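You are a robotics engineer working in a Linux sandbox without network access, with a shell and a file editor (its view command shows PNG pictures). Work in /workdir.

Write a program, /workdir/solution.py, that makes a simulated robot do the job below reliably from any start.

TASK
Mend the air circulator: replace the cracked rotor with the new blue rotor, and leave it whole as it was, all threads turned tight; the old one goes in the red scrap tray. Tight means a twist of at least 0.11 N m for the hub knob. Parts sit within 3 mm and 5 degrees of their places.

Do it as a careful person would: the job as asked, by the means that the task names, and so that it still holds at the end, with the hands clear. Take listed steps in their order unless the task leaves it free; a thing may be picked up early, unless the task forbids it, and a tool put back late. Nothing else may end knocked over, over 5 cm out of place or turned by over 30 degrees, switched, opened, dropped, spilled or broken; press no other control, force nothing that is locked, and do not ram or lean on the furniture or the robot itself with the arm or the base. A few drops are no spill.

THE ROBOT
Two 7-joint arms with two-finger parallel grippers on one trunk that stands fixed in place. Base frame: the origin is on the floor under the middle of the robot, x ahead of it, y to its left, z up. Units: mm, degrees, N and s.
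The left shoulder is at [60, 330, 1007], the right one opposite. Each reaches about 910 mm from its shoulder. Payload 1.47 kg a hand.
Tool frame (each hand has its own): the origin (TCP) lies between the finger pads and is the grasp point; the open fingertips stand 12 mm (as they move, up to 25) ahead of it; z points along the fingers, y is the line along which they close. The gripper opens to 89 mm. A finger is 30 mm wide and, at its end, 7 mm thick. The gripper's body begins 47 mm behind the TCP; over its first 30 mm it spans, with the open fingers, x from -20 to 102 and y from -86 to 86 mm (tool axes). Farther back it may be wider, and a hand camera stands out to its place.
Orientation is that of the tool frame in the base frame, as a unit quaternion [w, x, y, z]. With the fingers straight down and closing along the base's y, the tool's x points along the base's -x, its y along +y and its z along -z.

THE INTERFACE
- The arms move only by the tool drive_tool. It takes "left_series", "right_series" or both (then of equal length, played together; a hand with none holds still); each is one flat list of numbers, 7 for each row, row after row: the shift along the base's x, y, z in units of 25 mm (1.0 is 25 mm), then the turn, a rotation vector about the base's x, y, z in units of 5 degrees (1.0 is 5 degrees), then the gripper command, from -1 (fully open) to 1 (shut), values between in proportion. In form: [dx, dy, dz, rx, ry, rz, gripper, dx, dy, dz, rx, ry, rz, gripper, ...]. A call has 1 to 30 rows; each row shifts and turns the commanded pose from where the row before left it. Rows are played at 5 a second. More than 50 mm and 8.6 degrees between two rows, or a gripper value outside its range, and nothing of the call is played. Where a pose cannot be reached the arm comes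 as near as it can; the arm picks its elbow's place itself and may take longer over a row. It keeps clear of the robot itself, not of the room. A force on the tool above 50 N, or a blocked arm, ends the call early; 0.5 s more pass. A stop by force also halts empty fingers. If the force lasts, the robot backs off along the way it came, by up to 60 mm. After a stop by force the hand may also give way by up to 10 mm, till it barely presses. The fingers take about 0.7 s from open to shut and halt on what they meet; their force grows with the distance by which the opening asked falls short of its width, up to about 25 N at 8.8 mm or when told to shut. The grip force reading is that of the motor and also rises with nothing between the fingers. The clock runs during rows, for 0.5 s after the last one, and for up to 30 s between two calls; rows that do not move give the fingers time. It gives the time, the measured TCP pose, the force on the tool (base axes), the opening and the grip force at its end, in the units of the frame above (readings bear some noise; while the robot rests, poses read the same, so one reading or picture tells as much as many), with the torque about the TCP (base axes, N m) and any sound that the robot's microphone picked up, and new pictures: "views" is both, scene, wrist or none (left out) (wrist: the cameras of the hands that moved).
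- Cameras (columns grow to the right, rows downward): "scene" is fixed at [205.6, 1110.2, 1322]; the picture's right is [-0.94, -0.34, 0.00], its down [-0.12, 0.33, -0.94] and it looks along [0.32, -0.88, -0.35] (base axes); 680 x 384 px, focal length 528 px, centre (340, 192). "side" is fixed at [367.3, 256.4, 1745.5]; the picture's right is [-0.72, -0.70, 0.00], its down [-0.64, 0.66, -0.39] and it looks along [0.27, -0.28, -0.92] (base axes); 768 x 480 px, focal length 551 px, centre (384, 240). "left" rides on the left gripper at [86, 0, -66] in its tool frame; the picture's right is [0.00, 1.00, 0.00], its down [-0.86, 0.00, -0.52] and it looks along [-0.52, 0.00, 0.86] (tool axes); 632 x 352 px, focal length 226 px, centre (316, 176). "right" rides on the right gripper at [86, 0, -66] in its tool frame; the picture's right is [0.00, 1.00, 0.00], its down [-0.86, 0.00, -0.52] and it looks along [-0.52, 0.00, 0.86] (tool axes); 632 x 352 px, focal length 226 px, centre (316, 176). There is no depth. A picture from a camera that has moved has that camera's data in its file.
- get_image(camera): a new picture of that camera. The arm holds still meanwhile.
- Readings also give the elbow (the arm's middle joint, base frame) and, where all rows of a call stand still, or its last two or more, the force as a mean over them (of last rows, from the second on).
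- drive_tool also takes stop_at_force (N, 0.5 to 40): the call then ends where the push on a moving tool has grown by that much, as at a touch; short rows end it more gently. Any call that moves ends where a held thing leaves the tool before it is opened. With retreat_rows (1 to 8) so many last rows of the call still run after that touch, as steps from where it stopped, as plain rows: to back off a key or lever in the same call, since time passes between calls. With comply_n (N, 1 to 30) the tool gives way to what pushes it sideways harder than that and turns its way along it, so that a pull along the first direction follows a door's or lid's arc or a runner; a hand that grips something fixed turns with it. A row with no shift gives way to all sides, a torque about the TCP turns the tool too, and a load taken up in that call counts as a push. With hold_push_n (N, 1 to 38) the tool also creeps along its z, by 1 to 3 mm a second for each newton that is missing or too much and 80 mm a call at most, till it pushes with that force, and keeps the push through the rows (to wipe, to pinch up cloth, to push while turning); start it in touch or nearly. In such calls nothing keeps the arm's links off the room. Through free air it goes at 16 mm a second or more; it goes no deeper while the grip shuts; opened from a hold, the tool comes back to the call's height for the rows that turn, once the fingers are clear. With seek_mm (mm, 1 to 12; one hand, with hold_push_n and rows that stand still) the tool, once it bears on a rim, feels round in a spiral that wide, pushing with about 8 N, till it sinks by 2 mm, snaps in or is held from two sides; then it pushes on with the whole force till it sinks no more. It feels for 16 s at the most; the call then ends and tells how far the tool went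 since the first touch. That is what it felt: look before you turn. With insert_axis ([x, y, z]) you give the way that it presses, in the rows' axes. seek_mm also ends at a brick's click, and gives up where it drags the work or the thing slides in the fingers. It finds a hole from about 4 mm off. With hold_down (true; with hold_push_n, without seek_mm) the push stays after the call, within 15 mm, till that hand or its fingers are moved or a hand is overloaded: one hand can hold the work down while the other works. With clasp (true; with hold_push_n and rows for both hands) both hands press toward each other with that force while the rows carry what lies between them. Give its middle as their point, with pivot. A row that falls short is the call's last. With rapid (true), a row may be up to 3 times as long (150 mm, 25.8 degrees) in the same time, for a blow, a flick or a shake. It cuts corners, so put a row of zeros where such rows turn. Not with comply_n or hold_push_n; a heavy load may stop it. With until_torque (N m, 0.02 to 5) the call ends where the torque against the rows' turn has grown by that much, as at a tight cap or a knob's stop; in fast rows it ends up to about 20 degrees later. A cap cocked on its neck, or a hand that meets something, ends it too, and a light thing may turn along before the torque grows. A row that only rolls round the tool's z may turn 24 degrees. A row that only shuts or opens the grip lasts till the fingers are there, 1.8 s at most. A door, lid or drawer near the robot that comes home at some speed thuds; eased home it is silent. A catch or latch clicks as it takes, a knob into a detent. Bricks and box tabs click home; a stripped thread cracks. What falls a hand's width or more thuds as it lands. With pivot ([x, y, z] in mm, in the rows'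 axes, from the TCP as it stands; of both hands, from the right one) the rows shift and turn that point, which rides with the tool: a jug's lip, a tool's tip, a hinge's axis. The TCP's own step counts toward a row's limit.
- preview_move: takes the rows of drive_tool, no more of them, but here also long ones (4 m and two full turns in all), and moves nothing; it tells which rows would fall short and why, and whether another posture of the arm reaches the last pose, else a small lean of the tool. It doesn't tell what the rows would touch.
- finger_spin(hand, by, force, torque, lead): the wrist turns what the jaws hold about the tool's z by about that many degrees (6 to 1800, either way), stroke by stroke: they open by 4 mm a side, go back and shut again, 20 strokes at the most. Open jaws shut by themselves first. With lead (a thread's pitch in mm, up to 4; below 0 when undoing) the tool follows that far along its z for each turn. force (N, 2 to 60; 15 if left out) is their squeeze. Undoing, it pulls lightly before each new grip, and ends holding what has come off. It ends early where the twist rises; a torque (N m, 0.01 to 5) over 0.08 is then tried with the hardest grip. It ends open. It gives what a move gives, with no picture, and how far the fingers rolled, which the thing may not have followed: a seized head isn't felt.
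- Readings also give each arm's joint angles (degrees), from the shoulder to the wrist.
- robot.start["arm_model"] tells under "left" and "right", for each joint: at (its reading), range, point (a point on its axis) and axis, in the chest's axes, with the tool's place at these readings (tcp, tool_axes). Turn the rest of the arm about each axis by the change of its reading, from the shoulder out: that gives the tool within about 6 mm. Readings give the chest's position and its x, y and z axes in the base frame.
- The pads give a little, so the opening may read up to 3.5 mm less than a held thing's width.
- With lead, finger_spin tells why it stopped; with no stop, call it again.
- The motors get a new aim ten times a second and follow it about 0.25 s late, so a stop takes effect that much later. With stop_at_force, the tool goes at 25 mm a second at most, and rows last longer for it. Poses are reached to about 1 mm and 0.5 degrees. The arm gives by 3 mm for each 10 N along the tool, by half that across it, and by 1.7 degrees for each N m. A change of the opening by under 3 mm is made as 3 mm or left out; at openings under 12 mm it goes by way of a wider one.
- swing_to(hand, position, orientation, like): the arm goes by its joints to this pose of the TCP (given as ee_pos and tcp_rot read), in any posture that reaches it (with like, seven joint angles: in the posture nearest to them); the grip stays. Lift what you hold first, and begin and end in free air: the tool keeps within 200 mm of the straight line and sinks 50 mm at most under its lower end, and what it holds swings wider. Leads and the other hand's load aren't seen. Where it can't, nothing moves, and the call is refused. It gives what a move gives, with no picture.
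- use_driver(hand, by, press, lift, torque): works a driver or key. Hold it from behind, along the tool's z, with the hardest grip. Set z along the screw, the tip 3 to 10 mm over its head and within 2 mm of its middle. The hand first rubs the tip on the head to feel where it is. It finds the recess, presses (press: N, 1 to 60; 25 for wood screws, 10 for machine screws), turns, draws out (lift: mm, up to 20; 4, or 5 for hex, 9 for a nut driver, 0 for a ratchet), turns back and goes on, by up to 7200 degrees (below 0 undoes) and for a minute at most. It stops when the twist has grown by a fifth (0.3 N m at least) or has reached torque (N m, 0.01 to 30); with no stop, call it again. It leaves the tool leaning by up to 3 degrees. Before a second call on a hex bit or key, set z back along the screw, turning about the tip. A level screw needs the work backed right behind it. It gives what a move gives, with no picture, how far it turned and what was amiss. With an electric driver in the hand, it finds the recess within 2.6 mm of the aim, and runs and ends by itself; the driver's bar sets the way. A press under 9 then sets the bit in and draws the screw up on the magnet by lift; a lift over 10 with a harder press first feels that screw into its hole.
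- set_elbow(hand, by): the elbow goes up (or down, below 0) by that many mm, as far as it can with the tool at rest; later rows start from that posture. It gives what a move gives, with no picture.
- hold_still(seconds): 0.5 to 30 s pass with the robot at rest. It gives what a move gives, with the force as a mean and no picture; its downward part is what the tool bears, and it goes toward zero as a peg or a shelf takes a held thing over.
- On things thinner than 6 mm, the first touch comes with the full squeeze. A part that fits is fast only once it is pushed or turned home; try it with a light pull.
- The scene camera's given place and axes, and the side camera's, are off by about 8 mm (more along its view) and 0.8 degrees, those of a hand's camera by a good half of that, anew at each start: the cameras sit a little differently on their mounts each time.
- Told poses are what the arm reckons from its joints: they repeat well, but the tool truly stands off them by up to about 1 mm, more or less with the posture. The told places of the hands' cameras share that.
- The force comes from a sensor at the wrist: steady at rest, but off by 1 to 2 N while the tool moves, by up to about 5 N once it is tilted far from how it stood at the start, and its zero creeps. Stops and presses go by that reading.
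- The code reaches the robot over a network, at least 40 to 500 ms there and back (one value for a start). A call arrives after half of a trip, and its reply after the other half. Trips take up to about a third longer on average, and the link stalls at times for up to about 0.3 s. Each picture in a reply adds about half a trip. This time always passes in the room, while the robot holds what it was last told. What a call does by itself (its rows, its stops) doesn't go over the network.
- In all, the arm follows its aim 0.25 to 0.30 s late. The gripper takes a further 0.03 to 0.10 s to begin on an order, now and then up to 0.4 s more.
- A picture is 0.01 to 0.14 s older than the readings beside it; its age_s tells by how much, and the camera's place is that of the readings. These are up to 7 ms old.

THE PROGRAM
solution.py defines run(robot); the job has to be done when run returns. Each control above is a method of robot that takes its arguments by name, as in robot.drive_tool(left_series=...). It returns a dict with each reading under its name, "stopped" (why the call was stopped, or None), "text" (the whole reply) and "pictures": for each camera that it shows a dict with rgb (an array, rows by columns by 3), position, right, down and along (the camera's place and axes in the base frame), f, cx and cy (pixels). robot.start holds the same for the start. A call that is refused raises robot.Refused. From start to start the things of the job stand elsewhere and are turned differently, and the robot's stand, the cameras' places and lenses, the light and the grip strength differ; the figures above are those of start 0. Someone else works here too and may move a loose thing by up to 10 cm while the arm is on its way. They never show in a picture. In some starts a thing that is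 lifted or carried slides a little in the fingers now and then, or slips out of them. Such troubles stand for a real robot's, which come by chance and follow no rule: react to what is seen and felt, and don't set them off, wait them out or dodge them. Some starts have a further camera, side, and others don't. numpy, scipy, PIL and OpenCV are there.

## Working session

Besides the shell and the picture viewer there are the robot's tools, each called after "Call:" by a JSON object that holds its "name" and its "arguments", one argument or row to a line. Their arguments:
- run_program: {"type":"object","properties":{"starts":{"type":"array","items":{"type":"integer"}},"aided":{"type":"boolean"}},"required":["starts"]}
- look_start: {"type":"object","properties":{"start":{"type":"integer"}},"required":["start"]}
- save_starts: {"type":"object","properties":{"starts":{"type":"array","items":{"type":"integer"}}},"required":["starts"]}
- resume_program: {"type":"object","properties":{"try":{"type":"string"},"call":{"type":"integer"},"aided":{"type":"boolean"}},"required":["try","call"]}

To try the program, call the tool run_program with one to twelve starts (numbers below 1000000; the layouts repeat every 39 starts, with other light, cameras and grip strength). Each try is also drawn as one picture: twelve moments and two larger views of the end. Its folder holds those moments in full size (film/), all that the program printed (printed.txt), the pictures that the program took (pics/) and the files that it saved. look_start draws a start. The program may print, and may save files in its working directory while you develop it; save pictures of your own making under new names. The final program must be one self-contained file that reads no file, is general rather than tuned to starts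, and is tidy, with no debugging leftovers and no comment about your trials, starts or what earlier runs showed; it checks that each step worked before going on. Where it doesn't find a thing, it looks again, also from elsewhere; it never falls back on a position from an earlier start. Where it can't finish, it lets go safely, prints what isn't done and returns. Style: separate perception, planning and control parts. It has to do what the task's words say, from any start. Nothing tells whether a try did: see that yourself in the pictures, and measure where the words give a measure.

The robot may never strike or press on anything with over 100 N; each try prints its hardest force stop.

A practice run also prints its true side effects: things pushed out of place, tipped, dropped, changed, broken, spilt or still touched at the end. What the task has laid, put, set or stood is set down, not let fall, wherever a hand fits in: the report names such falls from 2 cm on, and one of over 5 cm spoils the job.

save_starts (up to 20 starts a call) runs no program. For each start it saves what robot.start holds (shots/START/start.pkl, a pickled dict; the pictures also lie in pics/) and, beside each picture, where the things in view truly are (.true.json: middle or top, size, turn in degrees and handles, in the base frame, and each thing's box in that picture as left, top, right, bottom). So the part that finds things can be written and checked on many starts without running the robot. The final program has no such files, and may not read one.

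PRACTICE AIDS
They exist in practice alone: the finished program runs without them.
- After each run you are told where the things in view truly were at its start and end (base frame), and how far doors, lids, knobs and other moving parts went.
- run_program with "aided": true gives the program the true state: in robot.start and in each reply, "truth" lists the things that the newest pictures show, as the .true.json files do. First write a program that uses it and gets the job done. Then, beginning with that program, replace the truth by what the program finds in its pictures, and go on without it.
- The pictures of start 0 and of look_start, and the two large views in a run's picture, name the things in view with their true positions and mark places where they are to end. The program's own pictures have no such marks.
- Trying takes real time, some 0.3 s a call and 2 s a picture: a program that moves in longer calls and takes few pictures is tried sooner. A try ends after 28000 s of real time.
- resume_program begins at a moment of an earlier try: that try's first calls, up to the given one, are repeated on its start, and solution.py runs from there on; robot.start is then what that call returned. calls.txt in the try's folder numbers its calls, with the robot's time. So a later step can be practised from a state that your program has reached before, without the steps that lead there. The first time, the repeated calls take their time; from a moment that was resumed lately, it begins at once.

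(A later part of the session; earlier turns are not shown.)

```bash
cd /workdir && cat dev/src/f_job.py
```

```text
# ======================================================================================
# The job
# ======================================================================================

TRIES = 8
SETBACKS = (Trouble, ValueError)   # a fit that has nothing to go by ends in the latter
TIGHT = 0.24     # N m for the hub knob: about twice the least that counts as tight
PEG_PUSHES = (20.0, 23.0, 26.0)   # N that snap a peg home; more would tip the circulator


class Job:
    """The steps of the repair. Each goes on from wherever a trouble has left things."""

    def __init__(self, robot):
        self.hands = Hands(robot)
        self.lead = None   # the side of the arm that works at the circulator
        self.kept = {}     # the spots that are kept free for old rotor and guard

    @property
    def bench(self):
        return self.hands.bench

    def steps(self):
        return [("find the things", self.find_things),
                ("take out the pegs", self.take_out_pegs),
                ("take off the guard", self.take_off_guard),
                ("unscrew the knob", self.unscrew_knob),
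                ("take off the old rotor", self.take_off_rotor),
                ("fit the new rotor", self.fit_rotor),
                ("screw the knob tight", self.screw_knob),
                ("fit the guard", self.fit_guard),
                ("press the pegs home", self.fit_pegs),
                ("put the old rotor in the scrap tray", self.scrap_rotor)]

    def attempt(self, title, step):
        """Try a step till it works. After every second failure a load is put down, so that
        it is taken and seen afresh."""
        for failures in range(TRIES):
            try:
                if failures and self.lead:
                    self.hands.recover()
                    if failures % 2 == 0:
                        self.stow_loads()
                if self.lead:
                    self.restore_order()
                step()
                return True
            except SETBACKS as trouble:
                print(f"{title}: {trouble}")
        return False

    def restore_order(self):
        """Find what has gone astray, and put down properly what lies awry. A part may need
        several moves for that."""
        for name in sorted(self.bench.astray):
            self.hands.search(name)
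        for name in sorted(self.bench.awry) * 3:
            if name in self.bench.awry:
                self.rescue(name)
        if self.bench.awry:
            raise Trouble(f"the {min(self.bench.awry)} still lies awry")

    def rescue(self, name):
        """Take up a part that lies awry, best with the arm that needs it next, and stow it."""
        self.stow_loads()
        bench = self.bench
        room, frame = bench.room(name), bench.frames()[name]
        next_user = nearest_side(SHOULDERS, bench.tray_floor().p) if name == "old rotor" else self.lead
        passed_on = name in LARGE and frame.tilt > 90
        costs = {side: way_to_rescue(side, room, name, frame).cost + 2 * ((side == next_user) == passed_on)
                 for side in SHOULDERS}
        side = min(costs, key=costs.get)
        if costs[side] < np.inf:
            self.stow(self.hands.pick_up(name, side, way_to_rescue))
        elif name == "old rotor" and bench.in_tray(name):
            bench.awry.remove(name)
        else:
            bench.astray.add(name)
            raise Trouble(f"no hand can get at the {name} as it lies")

    def finish(self):
        """Put down what the hands still hold, and take them clear of the work."""
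        hands = self.hands
        for step in (hands.recover, self.stow_loads, hands.put_back, hands.park) if self.lead else ():
            for _ in range(3):
                try:
                    step()
                    break
                except SETBACKS as trouble:
                    print(f"clear the hands: {trouble}")
                    hands.note_losses()

    # ---------------------------------------------------------------- where parts wait

    def find_things(self):
        self.lead = self.hands.survey()

    def keep_spots(self):
        """Keep room for the large parts before the small ones are put down."""
        bench = self.bench
        if self.way_to_tray().cost > 0.7:
            self.kept["old rotor"] = plan_spot(bench.room(), "old rotor", bench.fan, SHOULDERS)
        self.kept["guard"] = self.spot_for("guard", [[self.lead]])

    def rooms(self, name):
        """The room for a part that is to wait: first with the kept spots left free."""
        kept = [(other, spot) for other, spot in self.kept.items()
                if spot and other != name and other in self.bench.fitted]
        return [self.bench.room(name, kept[first:]) for first in range(len(kept) + 1)]

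    def spot_for(self, name, choices, movers=None):
        """A spot to which one of the `movers` can bring a part, and from which all the arms
        of one of the `choices` can take it; or None."""
        arm = self.hands.carrier(name)
        frame = arm.frame.carry(arm.held) if arm else self.bench.frames()[name]
        free = self.bench.room(name)

        def getting_there(spot):
            if arm:
                return way_to_stand(arm.side, free, name, arm.held, spot).cost
            return plan_carry(free, name, frame, spot, movers, all_pitches(name)).cost if movers else 0.0

        spots = (plan_spot(room, name, self.bench.on_board(frame), sides, pitches_for(name), getting_there)
                 for sides in choices for room in self.rooms(name))
        return next(filter(None, spots), None)

    def set_aside(self, name, choices, movers):
        spot = self.spot_for(name, choices, movers)
        if not spot:
            raise Trouble(f"there is no room for the {name}")
        self.hands.set_down(self.take_for(name, spot, movers, all_pitches(name)), spot)

    def lay_aside(self, arm):
        beds = (plan_bed(room, arm.load, arm.held, arm.pose.p, self.lead) for room in self.rooms(arm.load))
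        bed = next(filter(None, beds), None)
        if not bed:
            raise Trouble(f"there is no room to lay the {arm.load}")
        self.hands.lay_down(arm, bed)

    def stow(self, arm):
        """Stand the load on the board, or lay it there if it cannot stand. The old rotor goes
        into the tray if it can, and back onto the shaft if there is no room for it."""
        bench, name = self.bench, arm.load
        if name in LARGE and arm.held.tilt < 90:   # its top points along the fingers
            if name != "old rotor" and not plan_spot(bench.room(), name, bench.fan, [OTHER[arm.side]]):
                raise Trouble(f"there is no room to turn the {name} over")
            arm = self.hands.turn_over(arm)
        if name in PEGS or not -40 < holding(arm.held, upright(ORIGIN)).pitch < 60:
            self.lay_aside(arm)
        elif name != "old rotor":
            self.set_aside(name, [[self.lead], [arm.side]], [arm.side])
        elif way_to_stand(arm.side, bench.room(), name, arm.held, bench.tray_floor()).grip:
            self.hands.set_down(arm, bench.tray_floor())
        elif bench.fitted or self.spot_for(name, [[arm.side]]):
            self.set_aside(name, [SHOULDERS, [arm.side]], [arm.side])
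        else:
            self.hands.put_on_shaft(arm)

    def stow_loads(self):
        for arm in self.hands.arms.values():
            if arm.load:
                self.stow(arm)

    def take_for(self, name, target, sides, pitches=PITCHES):
        """The arm that holds a part, after taking it up so that it can go to `target`."""
        arm = self.hands.carrier(name)
        if arm:
            return arm
        carry = plan_carry(self.bench.room(name), name, self.bench.frames()[name], target, sides, pitches)
        if not carry.side:
            raise Trouble(f"no arm can bring the {name} to its place")
        return self.hands.take(name, carry.side, carry.pitch)

    def fetch(self, name, target, sides):
        """Like take_for; a part that these arms cannot get is handed over on the board."""
        pitches = pitches_for(name)
        if not self.hands.carrier(name):
            room, frame = self.bench.room(name), self.bench.frames()[name]
            if plan_carry(room, name, frame, target, sides, pitches).cost > DETOUR:
                self.set_aside(name, [[nearest_side(sides, target.p)]], SHOULDERS)
        return self.take_for(name, target, sides, pitches)

    def way_to_tray(self):
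        """How the old rotor goes from where it is into the tray, with nothing over it."""
        frames = self.bench.frames()
        room = Room(self.bench.board, [(name, frame) for name, frame in frames.items()
                                       if name != "old rotor" and name not in self.bench.fitted])
        return plan_carry(room, "old rotor", frames["old rotor"], self.bench.tray_floor(), SHOULDERS)

    # ---------------------------------------------------------------- taking apart

    def take_costs(self, peg):
        """What it costs to take a peg, for each grip there is to choose from. A peg that
        lies, or is in the hand already, leaves no choice."""
        if self.hands.carrier(peg):
            return vec(0)
        room, frame = self.bench.room(peg), self.bench.frames()[peg]
        if frame.tilt > 45:
            return vec(way_to_raise(self.lead, room, peg, frame).cost)
        return peg_costs(self.lead, room, peg, frame)

    def put_costs(self, peg, seat):
        """What it costs to put a peg into a seat, for the same grips."""
        room, arm, frame = self.bench.room(peg), self.hands.carrier(peg), self.bench.frames().get(peg)
        if not arm and frame.tilt < 45:
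            return peg_costs(self.lead, room, peg, seat)
        held = arm.held if arm else raising_grip(peg, frame).frame.relate(frame)
        return vec(way_to_put(self.lead, room, peg, held, seat, None).cost)

    def take_peg(self, peg, costs):
        """The arm that holds a peg, after taking it up with the pitch that costs least."""
        return self.hands.carrier(peg) or self.hands.take(peg, self.lead, PEG_PITCHES[costs.argmin()])

    def take_out_pegs(self):
        """Each to the socket that suits it; where none does, flat onto the board."""
        bench, hands = self.bench, self.hands
        if not self.kept:
            self.keep_spots()
        while pegs := [peg for peg in PEGS if peg not in bench.loose]:
            pegs = [peg for peg in pegs if hands.carrier(peg)] or pegs
            sockets = bench.empty(bench.sockets())
            sources = [self.take_costs(peg) for peg in pegs]
            targets = [self.put_costs(pegs[0], socket) for socket in sockets]
            pairs = match_pegs(sources, targets)
            if pairs:
                source, target = pairs[0]
                arm = self.take_peg(pegs[source], sources[source] + targets[target])
                hands.stand_in_socket(arm, sockets[target])
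            else:
                self.lay_aside(self.take_peg(pegs[0], sources[0] + abs(PEG_PITCHES + 30) / 30))

    def take_off_guard(self):
        if "guard" not in self.bench.loose:
            self.set_aside("guard", [[self.lead]], [self.lead])

    def grip_knob(self):
        arm, bench = self.hands.use(self.lead), self.bench
        way = way_to_grip(arm.side, bench.room("knob"), "knob", bench.frames()["knob"], 0)
        self.hands.grasp(arm, "knob", way)
        return arm

    def spin_knob(self, arm, by, ending, **options):
        """Turn the knob till the spinning ends in this way. Tells whether it did."""
        bench = self.bench
        for _ in range(4):
            stopped, turn = arm.spin(by, **options)
            if arm.width < PARTS["knob"].width / 2:
                self.hands.lose(arm, "knob")
                raise Slipped("the knob has left the fingers")
            height = bench.fitted["knob"].p[2] - THREAD_PITCH * turn / 360
            bench.fitted["knob"] = upright(np.clip(height, KNOB_SEAT, THREAD_START) * UP)
            if ending in stopped:
                return True
        return False

    def spin_off_knob(self, arm):
        if not self.spin_knob(arm, -1800, "come off"):
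            raise Trouble("the knob does not come off its thread")
        self.hands.lift(arm, "knob")

    def unscrew_knob(self):
        if "knob" in self.bench.fitted:
            self.spin_off_knob(self.grip_knob())
        if "knob" not in self.bench.loose:
            self.set_aside("knob", [[self.lead]], [self.lead])

    def take_off_rotor(self):
        """Straight into the tray where an arm can do that well, else onto the board."""
        name, floor = "old rotor", self.bench.tray_floor()
        self.stow_loads()
        if name in self.bench.loose:
            return
        cost = self.way_to_tray().cost
        if cost < 0.7 or cost < np.inf and not self.spot_for(name, [SHOULDERS], [self.lead]):
            self.hands.set_down(self.take_for(name, floor, SHOULDERS), floor)
        else:
            self.set_aside(name, [SHOULDERS, [self.lead]], [self.lead])

    # ---------------------------------------------------------------- putting together

    def fit_rotor(self):
        """With its blades as the old ones were. If it twists on its way down, it is set anew."""
        name, bench = "new rotor", self.bench
        for _ in range(3):
            if name not in bench.fitted or abs(wrap(bench.fitted[name].yaw, 0, 90)) > 3.5:
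                self.hands.put_on_shaft(self.fetch(name, bench.fan.carry(SEATS["rotor"]), [self.lead]))

    def start_knob(self):
        """Set the knob on the shaft and turn it, lightly pressed, till its thread has taken."""
        start = upright(THREAD_START * UP)
        arm = self.fetch("knob", self.bench.fan.carry(start), [self.lead])
        if self.hands.insert(arm, self.hands.line_up(arm, start, None), SHAFT_TOP - THREAD_START) > 5:
            raise Trouble("the knob does not go onto the shaft")
        arm.press(4, arm.pose._replace(heading=arm.pose.heading - 110), rest=2, comply_n=2)
        if not arm.tug():
            raise Trouble("the knob does not take its thread")
        arm.load, self.bench.fitted["knob"] = None, start
        return arm

    def screw_knob(self):
        bench = self.bench
        arm = self.grip_knob() if "knob" in bench.fitted else self.start_knob()
        tight = self.spin_knob(arm, 1800, "rose to the torque", torque=TIGHT)
        if not tight or bench.fitted["knob"].p[2] > KNOB_SEAT + 2.5:
            self.spin_off_knob(arm)
            self.stow_loads()
            raise Trouble("the knob does not run down its thread")
        bench.fitted["knob"] = SEATS["knob"]
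        arm.open(PARTS["knob"].opening)

    def fit_guard(self):
        bench, hands, seat = self.bench, self.hands, SEATS["guard"]
        if "guard" in bench.fitted:
            return
        if not hands.carrier("guard"):
            for view in itertools.islice(hands.lookouts(bench.fan.carry(seat).p, 200), 1):
                hands.see(view, "motor")
        arm = self.fetch("guard", bench.fan.carry(seat), [self.lead])
        if hands.insert(arm, hands.line_up(arm, seat, 360), 4.6) > 2:
            raise Trouble("the guard does not sit down on the motor")
        hands.let_go(arm, "guard", seat, fitted=True)
        hands.see(arm.look(), "guard")

    def fit_pegs(self):
        """Each into the lug that it came from. Detours go first: they need empty lugs."""
        bench, hands = self.bench, self.hands
        for _ in range(4 * len(PEGS)):
            self.restore_order()
            pegs = [peg for peg in PEGS if peg not in bench.fitted or peg in bench.slack]
            if not pegs:
                return
            pegs = list(filter(hands.carrier, pegs)) or sorted(bench.slack) or pegs
            first = pegs[0]
            if first in bench.slack and norm(bench.fitted[first].p - LUG_SEATS[first].p) < 2 * PEG_CATCH:
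                self.press_peg_again(first)
                continue
            route = min(map(self.route_for, pegs),
                        key=lambda route: (route.cost == np.inf, route.direct, route.cost))
            if route.cost == np.inf:
                self.lay_anew(route.peg)
            elif route.seat.p[2] < bench.fan.p[2] + PEG_SEAT / 2:
                hands.stand_in_socket(self.take_peg(route.peg, route.grips), route.seat)
            else:
                arm = self.take_peg(route.peg, route.grips)
                self.fit_peg(arm, bench.fan.relate(route.seat), route.direct)
        raise Trouble("the pegs do not get to their lugs")

    def route_for(self, peg):
        """How a peg gets to its lug: directly, or by way of a socket or another lug, where
        it is taken anew with a grip that suits its own lug better."""
        bench, room = self.bench, self.bench.room(peg)
        lug, source = bench.fan.carry(LUG_SEATS[peg]), self.take_costs(peg)
        grips = source + self.put_costs(peg, lug)
        routes = [Route(grips.min(), peg, grips, lug, True)]
        if grips.min() >= DETOUR and source.min() < np.inf:
            final = peg_costs(self.lead, room, peg, lug)
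            for seat in bench.empty(bench.sockets() + bench.lugs()):
                grips = source + self.put_costs(peg, seat)
                onward = peg_costs(self.lead, room, peg, seat) + final
                routes.append(Route(grips.min() + onward.min(), peg, grips, seat, False))
        return min(routes, key=lambda route: route.cost)

    def lay_anew(self, peg):
        """Lay a peg that has no route where the hand can raise it."""
        arm, frame = self.hands.carrier(peg), self.bench.frames().get(peg)
        if not arm:
            if frame.tilt < 45 or self.take_costs(peg).min() < np.inf:
                raise Trouble(f"the {peg} cannot be brought to its lug")
            arm = self.hands.pick_up(peg, self.lead, way_to_rescue)
        self.lay_aside(arm)

    def fit_peg(self, arm, seat, home):
        """Put the held peg into a lug. Unless it snaps home, it is left there slack."""
        peg, hands = arm.load, self.hands
        pose = hands.line_up(arm, seat, None)
        arm.heard = ""
        if hands.insert(arm, pose, PEG_SHANK - 1) < PEG_SHANK - 3 and home:
            arm.press_home(PEG_PUSHES[:2])
        if "snap" not in arm.heard:
            if arm.frame.p[2] > pose.p[2] + PEG_CATCH + 4:
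                raise Trouble(f"the {peg} does not go into the lug")
            self.bench.slack.add(peg)
            seat = seat.carry(upright(PEG_CATCH * UP))
        hands.let_go(arm, peg, seat, fitted=True)

    def press_peg_again(self, peg):
        bench, hands = self.bench, self.hands
        arm, frame = hands.use(self.lead), bench.frames()[peg]
        pitch = PEG_PITCHES[self.take_costs(peg).argmin()]
        hands.grasp(arm, peg, way_to_grip(arm.side, bench.room(peg), peg, frame, pitch))
        arm.heard = ""
        arm.press_home(PEG_PUSHES)
        if "snap" not in arm.heard:
            hands.lift(arm, peg)
            raise Trouble(f"the {peg} does not snap home")
        bench.slack.remove(peg)
        hands.let_go(arm, peg, LUG_SEATS[peg], fitted=True)

    def scrap_rotor(self):
        name, floor = "old rotor", self.bench.tray_floor()
        if not self.bench.in_tray(name):
            self.hands.set_down(self.fetch(name, floor, SHOULDERS), floor)


def run(robot):
    job = Job(robot)
    steps = job.steps()
    while steps and job.attempt(*steps[0]):
        steps.pop(0)
    job.finish()
    print("Not done: " + "; ".join(title for title, _ in steps) if steps else "The circulator is mended.")
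```

```bash
cd /workdir && cat dev/src/e_skill.py
```

```text
# ======================================================================================
# Control: finding, taking and putting things
# ======================================================================================

SURVEY = [("right", Pose(vec(430, -250, 1130), 0, 35)), ("left", Pose(vec(380, 380, 1130), 0, 35)),
          ("right", Pose(vec(430, -50, 1130), 0, 35))]
SURVEY_SHIFTS = (vec(0, 0, 0), vec(-60, -70, 0), vec(50, 40, -30))
LIGHT_PUSH = 8.0   # N that seat a loose part


def best_of(fits, share=0.33):
    """The frame of the best sound fit; or None."""
    fits = [found for found in fits if sound(found, share)]
    return max(fits, key=weight).frame if fits else None


class Hands:
    """Both arms at the bench. One works at a time, the other waits out of its way."""

    def __init__(self, robot):
        self.arms = {side: Arm(robot, side) for side in SHOULDERS}
        self.bench = None
        self.survey_shifts = itertools.cycle(SURVEY_SHIFTS)

    # ---------------------------------------------------------------- getting started

    def survey(self):
        """Find the board and what stands on it. Gives the side of the arm that is to work at
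        the circulator; its camera is calibrated."""
        far_views = self.look_from_afar()
        bench, guard = self.bench, self.bench.frames()["guard"]
        sides = [side for side in ("right", "left")   # sockets and free room are on the right
                 if plan_carry(bench.room("guard"), "guard", guard, guard, [side]).side]
        if not sides:
            raise Trouble("the circulator is out of reach")
        arm = self.use(sides[0])
        own = [view for view in far_views if view.camera is arm.camera]
        near = self.views_round(arm, bench.fan.point(SHAFT_TOP * UP), 230)
        if not near:
            raise Trouble("the camera cannot get round the circulator")
        others = own + self.place_sockets(arm, near + own)
        self.calibrate_at_fan(arm, near, others, 15)
        bench.board = bench.on_board(fit(own[-1], PIECES["board"], bench.board, 15).frame)
        for name in ("new rotor", "tray"):
            frames = (best_of(found for view in views for found in find_loose(view, name, bench.board, 0))
                      for views in (own, far_views))
            frame = next(filter(None, frames), None)
            if frame:
                bench.loose[name] = bench.on_board(frame)
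            else:
                bench.astray.add(name)
        self.feel_board(arm)
        self.calibrate_at_fan(arm, near, others, 0.1)
        return arm.side

    def look_from_afar(self):
        """Place board and circulator roughly, from high up. Gives the pictures."""
        shift, views = next(self.survey_shifts), []
        for side, pose in SURVEY:
            self.arms[side].swing(pose.shifted(shift))
            views.append(self.arms[side].look())
        board = find_board(views)
        if not board:
            raise Trouble("the job board is not in sight")
        for view in views:
            view.balance(board)
        board = fit(views[-1], PIECES["board"], board, 15, vec(20, 20, 20, 0.02, 0.02, 5)).frame
        bench = Bench(board, None)
        fits = [found for view in views for found in find_fan(view, bench.fitted, board, 0)]
        bench.fan = best_of(fits, 0.2)
        if not bench.fan:
            raise Trouble("the circulator is not in sight")
        self.bench = bench
        return views

    def views_round(self, arm, target, distance):
        """Pictures of a point from all round; none, if the arm cannot get enough of them."""
        room, views = self.bench.room(), []
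        for pose in poses_round(arm.side, room, target, distance):
            self.use(arm.side).travel(room, pose, opening=OPEN)
            views.append(arm.look())
        return views

    def place_sockets(self, arm, views):
        """Find the peg sockets. Gives the further pictures that this took."""
        bench, further = self.bench, []
        row = find_sockets(views, bench.board)
        if not row:   # the circulator may hide them: look from the board's near edge
            edge = bench.board.point((30 - BOARD_HALF[0], bench.board.local(bench.fan.p)[1], 0))
            further = self.views_round(arm, edge, 300)
            row = find_sockets(views + further, bench.board)
        if row:
            bench.put_sockets(row)
        return further

    def calibrate_at_fan(self, arm, near, others, height_spread):
        """Calibrate a camera on the circulator and the sockets, and so place these exactly."""
        bench = self.bench
        things = [(fan_pieces(bench.fitted), bench.on_board(bench.fan))]
        if "middle socket" in bench.loose:
            things.append((PIECES["sockets"], bench.loose["middle socket"]))
        sightings = [(view, index) for index in range(len(things)) for view in near + others]
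        frames, shares = calibrate(arm.camera, sightings, things, height_spread)
        if np.median(shares[:len(near)]) < 0.35:
            raise Trouble("the pictures of the circulator do not agree")
        arm.camera.calibrated, bench.fan = True, frames[0]
        bench.level(bench.fan.p[2])
        for row in frames[1:]:
            bench.put_sockets(row)

    def feel_board(self, arm):
        """Correct the height of the board by a light touch of the fingertips."""
        bench, room, opening = self.bench, self.bench.room(), PARTS["knob"].opening
        spot = plan_spot(room, "knob", bench.fan, [arm.side], [0])
        if not spot:
            return
        way = way_to_grip(arm.side, room, "knob", spot, 0)
        arm.travel(room, way.high, way.aside, way.free, opening=opening)
        arm.way, touching = way, way.grip.at_height(spot.p[2] + fingertip(opening))
        if arm.lower(touching.raised(-6), 2.0):
            arm.press(3, rest=5)
            off = arm.frame.p[2] - touching.p[2]
            bench.level(spot.p[2] + off * (abs(off) < 4))
        arm.back_out()

    def calibrate_near(self, arm, point):
        """Calibrate the second camera, once, on a large thing that stands properly and in the
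        open, as near as can be to this point."""
        if arm.camera.calibrated:
            return
        bench, frames = self.bench, self.bench.frames()
        in_the_open = bench.loose if "guard" in bench.fitted else frames
        names = [name for name in LARGE if name in in_the_open and name not in bench.awry]
        for name in sorted(names, key=lambda name: norm(frames[name].p - point)) + ["motor"]:
            height = SHAFT_TOP if name == "motor" else 25
            views = self.views_round(arm, frames[name].point(height * UP), 190)
            if views:
                break
        else:
            raise Trouble(f"the {arm.side} camera has nothing to be calibrated on")
        thing = fan_pieces(bench.fitted) if name == "motor" else pieces_of(name), frames[name]
        (frame,), shares = calibrate(arm.camera, [(view, 0) for view in views], [thing], 0.3)
        if np.median(shares) < 0.35:
            arm.camera.mount = np.zeros(6)
            bench.astray.add(name)
            raise Trouble(f"the pictures of the {name} do not agree")
        arm.camera.calibrated = True
        if name in bench.loose:
            bench.loose[name] = frame

    def use(self, side):
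        """The arm on this side, with the other one parked."""
        self.park(but=side)
        return self.arms[side]

    def park(self, but=None):
        for side, arm in self.arms.items():
            if side != but and norm(arm.pose.p - PARKING[side].p) > 20:
                arm.travel(self.bench.room(), PARKING[side])

    # ---------------------------------------------------------------- seeing

    def see(self, view, name, reach=5.0):
        """Correct where a thing is from a picture; it has to be about where it was."""
        bench = self.bench
        if name in bench.fitted or name == "motor":
            found = fit(view, fan_pieces(bench.fitted), bench.fan, reach)
            if sound(found, 0.4):   # from close by, the guard's wires hide too much of it
                bench.fan = bench.on_board(found.frame)
            elif not sound(found, 0.15):
                bench.astray.add("motor")
                raise Trouble("the circulator is not where it was")
            if name in ("motor", "guard") + PEGS:
                return bench.frames()[name]
            reach = 2.5
        frame = bench.frames()[name]
        in_socket = name in PEGS and frame.tilt < 45 and name not in bench.awry
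        found = (fit(view, pieces_of(name)[:1], frame, 2.0, WELL_KNOWN) if in_socket
                 else fit_near(view, pieces_of(name), frame, reach))
        if not sound(found):
            if in_socket or name in bench.awry:   # it may be half hidden: the grip will tell
                return frame
            bench.astray.add(name)
            raise Trouble(f"the {name} is not where it was")
        seen = Frame(vec(*found.frame.p[:2], frame.p[2]), found.frame.axes)
        if name in bench.loose:
            bench.loose[name] = seen
        return seen

    def see_held(self, arm):
        """Look how the load sits in the hand. Gives the picture, with the load left out."""
        view = arm.look()
        found = fit_held(view, arm.load, arm.held)
        if sound(found, 0.33 if arm.load in LARGE else 0.5):
            arm.held = view.tool.relate(found.frame)
        view.cover(view.tool.carry(arm.held).point(SHELLS[kind_of(arm.load)]))
        return view

    def lookouts(self, near, first_distance=260):
        """Pictures from above `near`, then over the whole board and from all round."""
        board = self.bench.board
        targets = [(near, first_distance, 0, 28)]
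        targets += [(board.point((0, y, 0)), 380, 0, 30) for y in (-260, 0, 260)]
        targets += [(target, 280, turn, 0) for target in (near, self.bench.fan.p)
                    for turn in (80, -80, 150, -150)]
        for target, distance, turn, pitch in targets:
            sides = sorted(self.arms, key=lambda side: norm(target - SHOULDERS[side])
                           + 250 * (not self.arms[side].camera.calibrated))
            for side in sides:
                room = self.bench.room()
                pose = not self.arms[side].load and view_pose(side, room, target, distance, turn, pitch)
                if pose:
                    arm = self.use(side)
                    arm.travel(room, pose, opening=OPEN)
                    yield arm.look()
                    break

    def scan_board(self, name):
        """Look for a thing that should stand where it was, or else on the board."""
        bench = self.bench
        last = bench.frames().get(name, bench.board)
        for view in self.lookouts(last.p):
            if name == "motor":
                frame = best_of(find_fan(view, bench.fitted, bench.board, last.yaw))
                bench.fan = bench.on_board(frame or bench.fan)
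            elif name in bench.fitted:
                frame = best_of([fit(view, pieces_of(name), last)])
            else:
                frame = best_of(found for found in find_loose(view, name, bench.board, last.yaw)
                                if bench.vacant(name, found.frame.point(core_of(name))))
                if frame:
                    bench.loose[name] = bench.on_board(frame)
            if frame:
                return True
        return False

    def recognise(self, views, name, place):
        """Where the pictures show a part that may lie any way round `place`; or None."""
        bench = self.bench
        seats = bench.empty(bench.sockets() + bench.lugs(), but=name) if name in PEGS else []
        seated = best_of((fit_in_all(views, PIECES["peg"][:1], seat, WELL_KNOWN) for seat in seats), 0.5)
        return seated or best_of(find_fallen(views, name, place, lambda points: bench.vacant(name, points)),
                                 0.38 if name in LARGE else 0.5)

    def track_down(self, name):
        """Look from all round for a part that may lie any way, also on top of others."""
        bench = self.bench
        last = bench.frames().get(name, bench.fan)
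        along = [bench.board.point((0, y, 0)) for y in (-280, 0, 280)]
        for place in [bench.on_board(last).p, bench.fan.p] + along:
            sides = [side for side, arm in self.arms.items() if arm.camera.calibrated and not arm.load]
            views = sides and self.views_round(self.arms[nearest_side(sides, place)], place + 50 * UP, 260)
            frame = views and self.recognise(views, name, place)
            if frame:
                bench.settle(name, recounted(name, frame, last.yaw))
                return True
        return False

    def search(self, name):
        """Look for a thing that has gone astray: standing on the board, or lying any way."""
        searches = [self.scan_board] * (name not in PEGS) + [self.track_down] * (kind_of(name) in PARTS)
        if name in self.bench.awry:
            searches.reverse()
        if not any(search(name) for search in searches):
            raise Trouble(f"the {name} is nowhere to be seen")
        self.bench.astray.remove(name)

    def lose(self, arm, name):
        """Note that a part has fallen. Till it is found, the hands keep clear of the highest
        place on which it can have landed."""
        bench, frame = self.bench, arm.frame.carry(arm.held)
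        bench.remove(name)
        height = min(frame.p[2], bench.fan.p[2] + SHAFT_TOP)
        bench.loose[name] = upright(vec(*frame.p[:2], height), frame.yaw)
        bench.astray.add(name)
        bench.awry.add(name)
        arm.load = None

    def note_losses(self):
        for arm in self.arms.values():
            if arm.load and arm.width < arm.span / 2:
                self.lose(arm, arm.load)

    def recover(self):
        """After a trouble: note what a hand has lost, and take the hands out of the work."""
        self.note_losses()
        for arm in self.arms.values():
            if not arm.load and arm.opening == 0:
                arm.open(max(arm.width + 12, 30))
            arm.back_out()

    # ---------------------------------------------------------------- taking

    def carrier(self, name):
        return next((arm for arm in self.arms.values() if arm.load == name), None)

    def grasp(self, arm, name, way):
        """Come down this way, look once more, and shut the fingers on a part."""
        if not way.grip:
            raise Trouble(f"the {arm.side} hand cannot get at the {name}")
        part, room, planned = PARTS[kind_of(name)], self.bench.room(), self.bench.frames()[name]
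        over = least_rise(name, planned)
        arm.travel(room, way.high, way.aside, opening=part.opening)
        arm.way = way
        if arm.drive([way.free, way.grip.raised(over)], pace=5.0, stop_at_force=8):
            self.bench.astray.add(name)
            raise Trouble(f"something is in the way of the hand at the {name}")
        seen = self.see(arm.look(), name, 8)
        arm.way = way = way.shifted(seen.p - planned.p)
        arm.move(way.grip.raised(over))
        if arm.drive([way.grip], pace=4.0, stop_at_force=5):
            self.bench.astray.add(name)
            raise Trouble(f"the fingers have come down on something at the {name}")
        before = arm.frame
        arm.shut()
        if name in PEGS and 1.2 < arm.width - part.width < 8:   # the fingers have its seat, too
            arm.open(part.opening)
            arm.move(arm.pose.raised(2.5))
            arm.shut()
        by_rim = name == "guard" and seen.tilt > 90
        if abs(arm.width - (RIM_WIDTH if by_rim else part.width)) > 3:
            self.bench.astray.add(name)
            raise Trouble(f"the fingers have not got the {name}")
        held = before.relate(seen)
        off_middle = 0.0 if by_rim else held.point(part.height / 2 * UP)[1]
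        arm.held = held._replace(p=held.p - vec(0, off_middle, 0))

    def lift(self, arm, name):
        """Draw the gripped part straight up till it is free."""
        start, stuck = arm.pose, False
        try:
            free = start.raised(max(arm.way.free.p[2] - start.p[2], 8))
            stuck = arm.drive([free], pace=5.0, stop_at_force=16)
        finally:
            if not stuck:
                self.bench.remove(name)
                arm.load, arm.source = name, arm.way
        if stuck:
            arm.lower(start)
            raise Trouble(f"the {name} does not come free")

    def pick_up(self, name, side, plan, *options):
        """Take up a part by the way that the planner `plan` gives."""
        arm = self.use(side)
        self.calibrate_near(arm, self.bench.frames()[name].p)
        self.grasp(arm, name, plan(side, self.bench.room(name), name, self.bench.frames()[name], *options))
        self.lift(arm, name)
        return arm

    def take(self, name, side, pitch):
        """Take up a part so that, with the part upright, the hand has this pitch."""
        if self.bench.frames()[name].tilt > 45:
            return self.pick_up(name, side, way_to_raise)
        return self.pick_up(name, side, way_to_grip, pitch)

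    def turn_over(self, giver):
        """Pass a large part that is held upside down to the other hand, which takes it by its
        top. Gives that arm."""
        name, part = giver.load, PARTS[kind_of(giver.load)]
        taker = self.arms[OTHER[giver.side]]
        self.calibrate_near(taker, PARKING[taker.side].p)
        room, showing = self.bench.room(), showing_pose(giver.side, giver.held)
        self.use(giver.side).travel(room, showing._replace(pitch=10), showing)
        frame, pinch = giver.frame.carry(giver.held), giver.frame.carry(PINCH)
        taker.travel(room, facing_grip(name, frame).backed(200), opening=part.opening)
        try:
            for back in (90, 40):
                taker.move(facing_grip(name, frame).backed(back))
                frame = best_of([fit_shown(taker.look(), name, frame, pinch)])
                if not frame:
                    raise Trouble(f"the {name} does not show in the {giver.side} hand")
            taker.move(facing_grip(name, frame).backed(20))
            if not taker.drive([facing_grip(name, frame)], pace=4.0, stop_at_force=4):
                taker.shut()
            if abs(taker.width - part.width) > 3:
                raise Trouble(f"the {taker.side} hand has not got the {name}")
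            taker.load, taker.held, taker.source, giver.load = name, taker.frame.relate(frame), None, None
        finally:
            empty = taker if giver.load else giver
            empty.open(part.opening)
            empty.move(empty.pose.backed(200))
        self.use(taker.side).move(taker.pose._replace(pitch=0))
        taker.held = taker.frame.relate(recounted(name, taker.frame.carry(taker.held), self.bench.fan.yaw))
        return taker

    # ---------------------------------------------------------------- putting

    def arrive(self, arm, way):
        """Bring the load down this way, as far as `aside`."""
        if not way.grip:
            raise Trouble(f"the {arm.side} hand cannot get the {arm.load} to its place")
        self.use(arm.side).travel(self.bench.room(), way.high, way.aside)
        arm.way = way

    def let_go(self, arm, name, place, fitted=False):
        """Open the hand on a part that is at `place`, or fitted at that seat."""
        (self.bench.fitted if fitted else self.bench.loose)[name] = place
        arm.load = None
        arm.open(PARTS[kind_of(name)].opening)
        arm.move(arm.pose.raised(26))

    def set_down(self, arm, spot):
        """Stand the load on the board or in the tray."""
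        bench, name = self.bench, arm.load
        way = way_to_stand(arm.side, bench.room(), name, arm.held, spot)
        self.arrive(arm, way)
        yaw = way.grip.frame.carry(arm.held).yaw
        view = self.see_held(arm)
        if spot.p[2] > bench.board.p[2] + TRAY_FLOOR / 2:
            self.see(view, "tray", 12)
            spot = bench.tray_floor()
        spot = upright(spot.p, yaw)
        pose = self.hover(arm, spot)
        if not arm.lower(pose.raised(-8), 3.0) or arm.pose.p[2] > pose.p[2] + 8:
            bench.astray |= {"knob", *LARGE} & set(bench.loose)
            raise Trouble(f"the {name} does not come to stand")
        self.let_go(arm, name, spot)
        self.see(arm.look(), name)

    def lay_down(self, arm, bed):
        """Lay the load on its side, and look where it has come to rest."""
        name = arm.load
        way = way_to_lay(arm.side, self.bench.room(), name, arm.held, bed)
        self.arrive(arm, way)
        arm.move(way.free)
        if not arm.lower(way.grip.raised(-8), 3.0):
            raise Trouble(f"the {name} does not come down on the board")
        self.bench.astray.add(name)
        self.bench.awry.add(name)
        self.let_go(arm, name, bed)
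        self.search(name)

    def put_back(self):
        """Leave each load where it was taken from."""
        for arm in self.arms.values():
            if arm.load and arm.source:
                self.arrive(arm, arm.source)
                arm.move(arm.source.free)
                arm.lower(arm.source.grip, 3.0)
                self.let_go(arm, arm.load, arm.frame.carry(arm.held))

    def hover(self, arm, target):
        """Bring the load straight over `target`. Gives the pose that has it there."""
        pose = holding(arm.held, target)
        arm.way = way = arm.way.shifted(pose.p - arm.way.grip.p)
        arm.move(pose.shifted(way.free.p - way.grip.p))
        return pose

    def line_up(self, arm, seat, period):
        """Bring the load over a seat on the circulator. Gives the pose that seats it."""
        bench, name = self.bench, arm.load
        way = way_to_put(arm.side, bench.room(), name, arm.held, bench.fan.carry(seat), period)
        self.arrive(arm, way)
        turn = way.grip.frame.carry(arm.held).yaw - bench.fan.yaw
        view = self.see_held(arm)
        if name != "guard":   # the guard hides the motor
            self.see(view, "motor")
        return self.hover(arm, upright(bench.fan.carry(seat).p, bench.fan.yaw + turn))

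    def insert(self, arm, pose, entry):
        """Feed the load into or onto its seat, which it meets `entry` mm above `pose`.
        Gives how many mm short of it the load is left."""
        def short():
            return arm.frame.p[2] - pose.p[2]

        arm.move(pose.raised(min(entry + 5, arm.pose.p[2] - pose.p[2])), within=1.0)
        if arm.drive([pose.raised(-4)], pace=2.0, stop_at_force=4) and short() > 1:
            if short() < entry - 2:
                arm.press(LIGHT_PUSH, comply_n=2)
            if short() > entry / 2:
                arm.press(LIGHT_PUSH, seek_mm=4)
                if 1 < short() < entry - 2:
                    arm.press(LIGHT_PUSH, comply_n=2)
        return short()

    def put_on_shaft(self, arm):
        bench, name, seat = self.bench, arm.load, SEATS["rotor"]
        pose = self.line_up(arm, seat, 90)
        if self.insert(arm, pose, SHAFT_TOP - ROTOR_SEAT) > 8:
            raise Trouble(f"the {name} does not go down the shaft")
        self.let_go(arm, name, upright(seat.p, pose.frame.carry(arm.held).yaw - bench.fan.yaw), fitted=True)
        bench.fitted[name] = upright(seat.p, self.see(arm.look(), name).yaw - bench.fan.yaw)

    def stand_in_socket(self, arm, socket):
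        name, room = arm.load, self.bench.room()
        way = way_to_put(arm.side, room, name, arm.held, socket, None)
        self.arrive(arm, way)
        yaw = way.grip.frame.carry(arm.held).yaw
        foot = upright(socket.p - SOCKET_HEIGHT * UP)
        found = fit(self.see_held(arm), PIECES["socket"], foot, 4, WELL_KNOWN)
        socket = upright(vec(*(found.frame if sound(found, 0.5) else socket).p[:2], socket.p[2]), yaw)
        if self.insert(arm, self.hover(arm, socket), PEG_SHANK) > 6:
            raise Trouble(f"the {name} does not go into the socket")
        self.let_go(arm, name, upright(vec(*arm.frame.carry(arm.held).p[:2], socket.p[2]), yaw))
```

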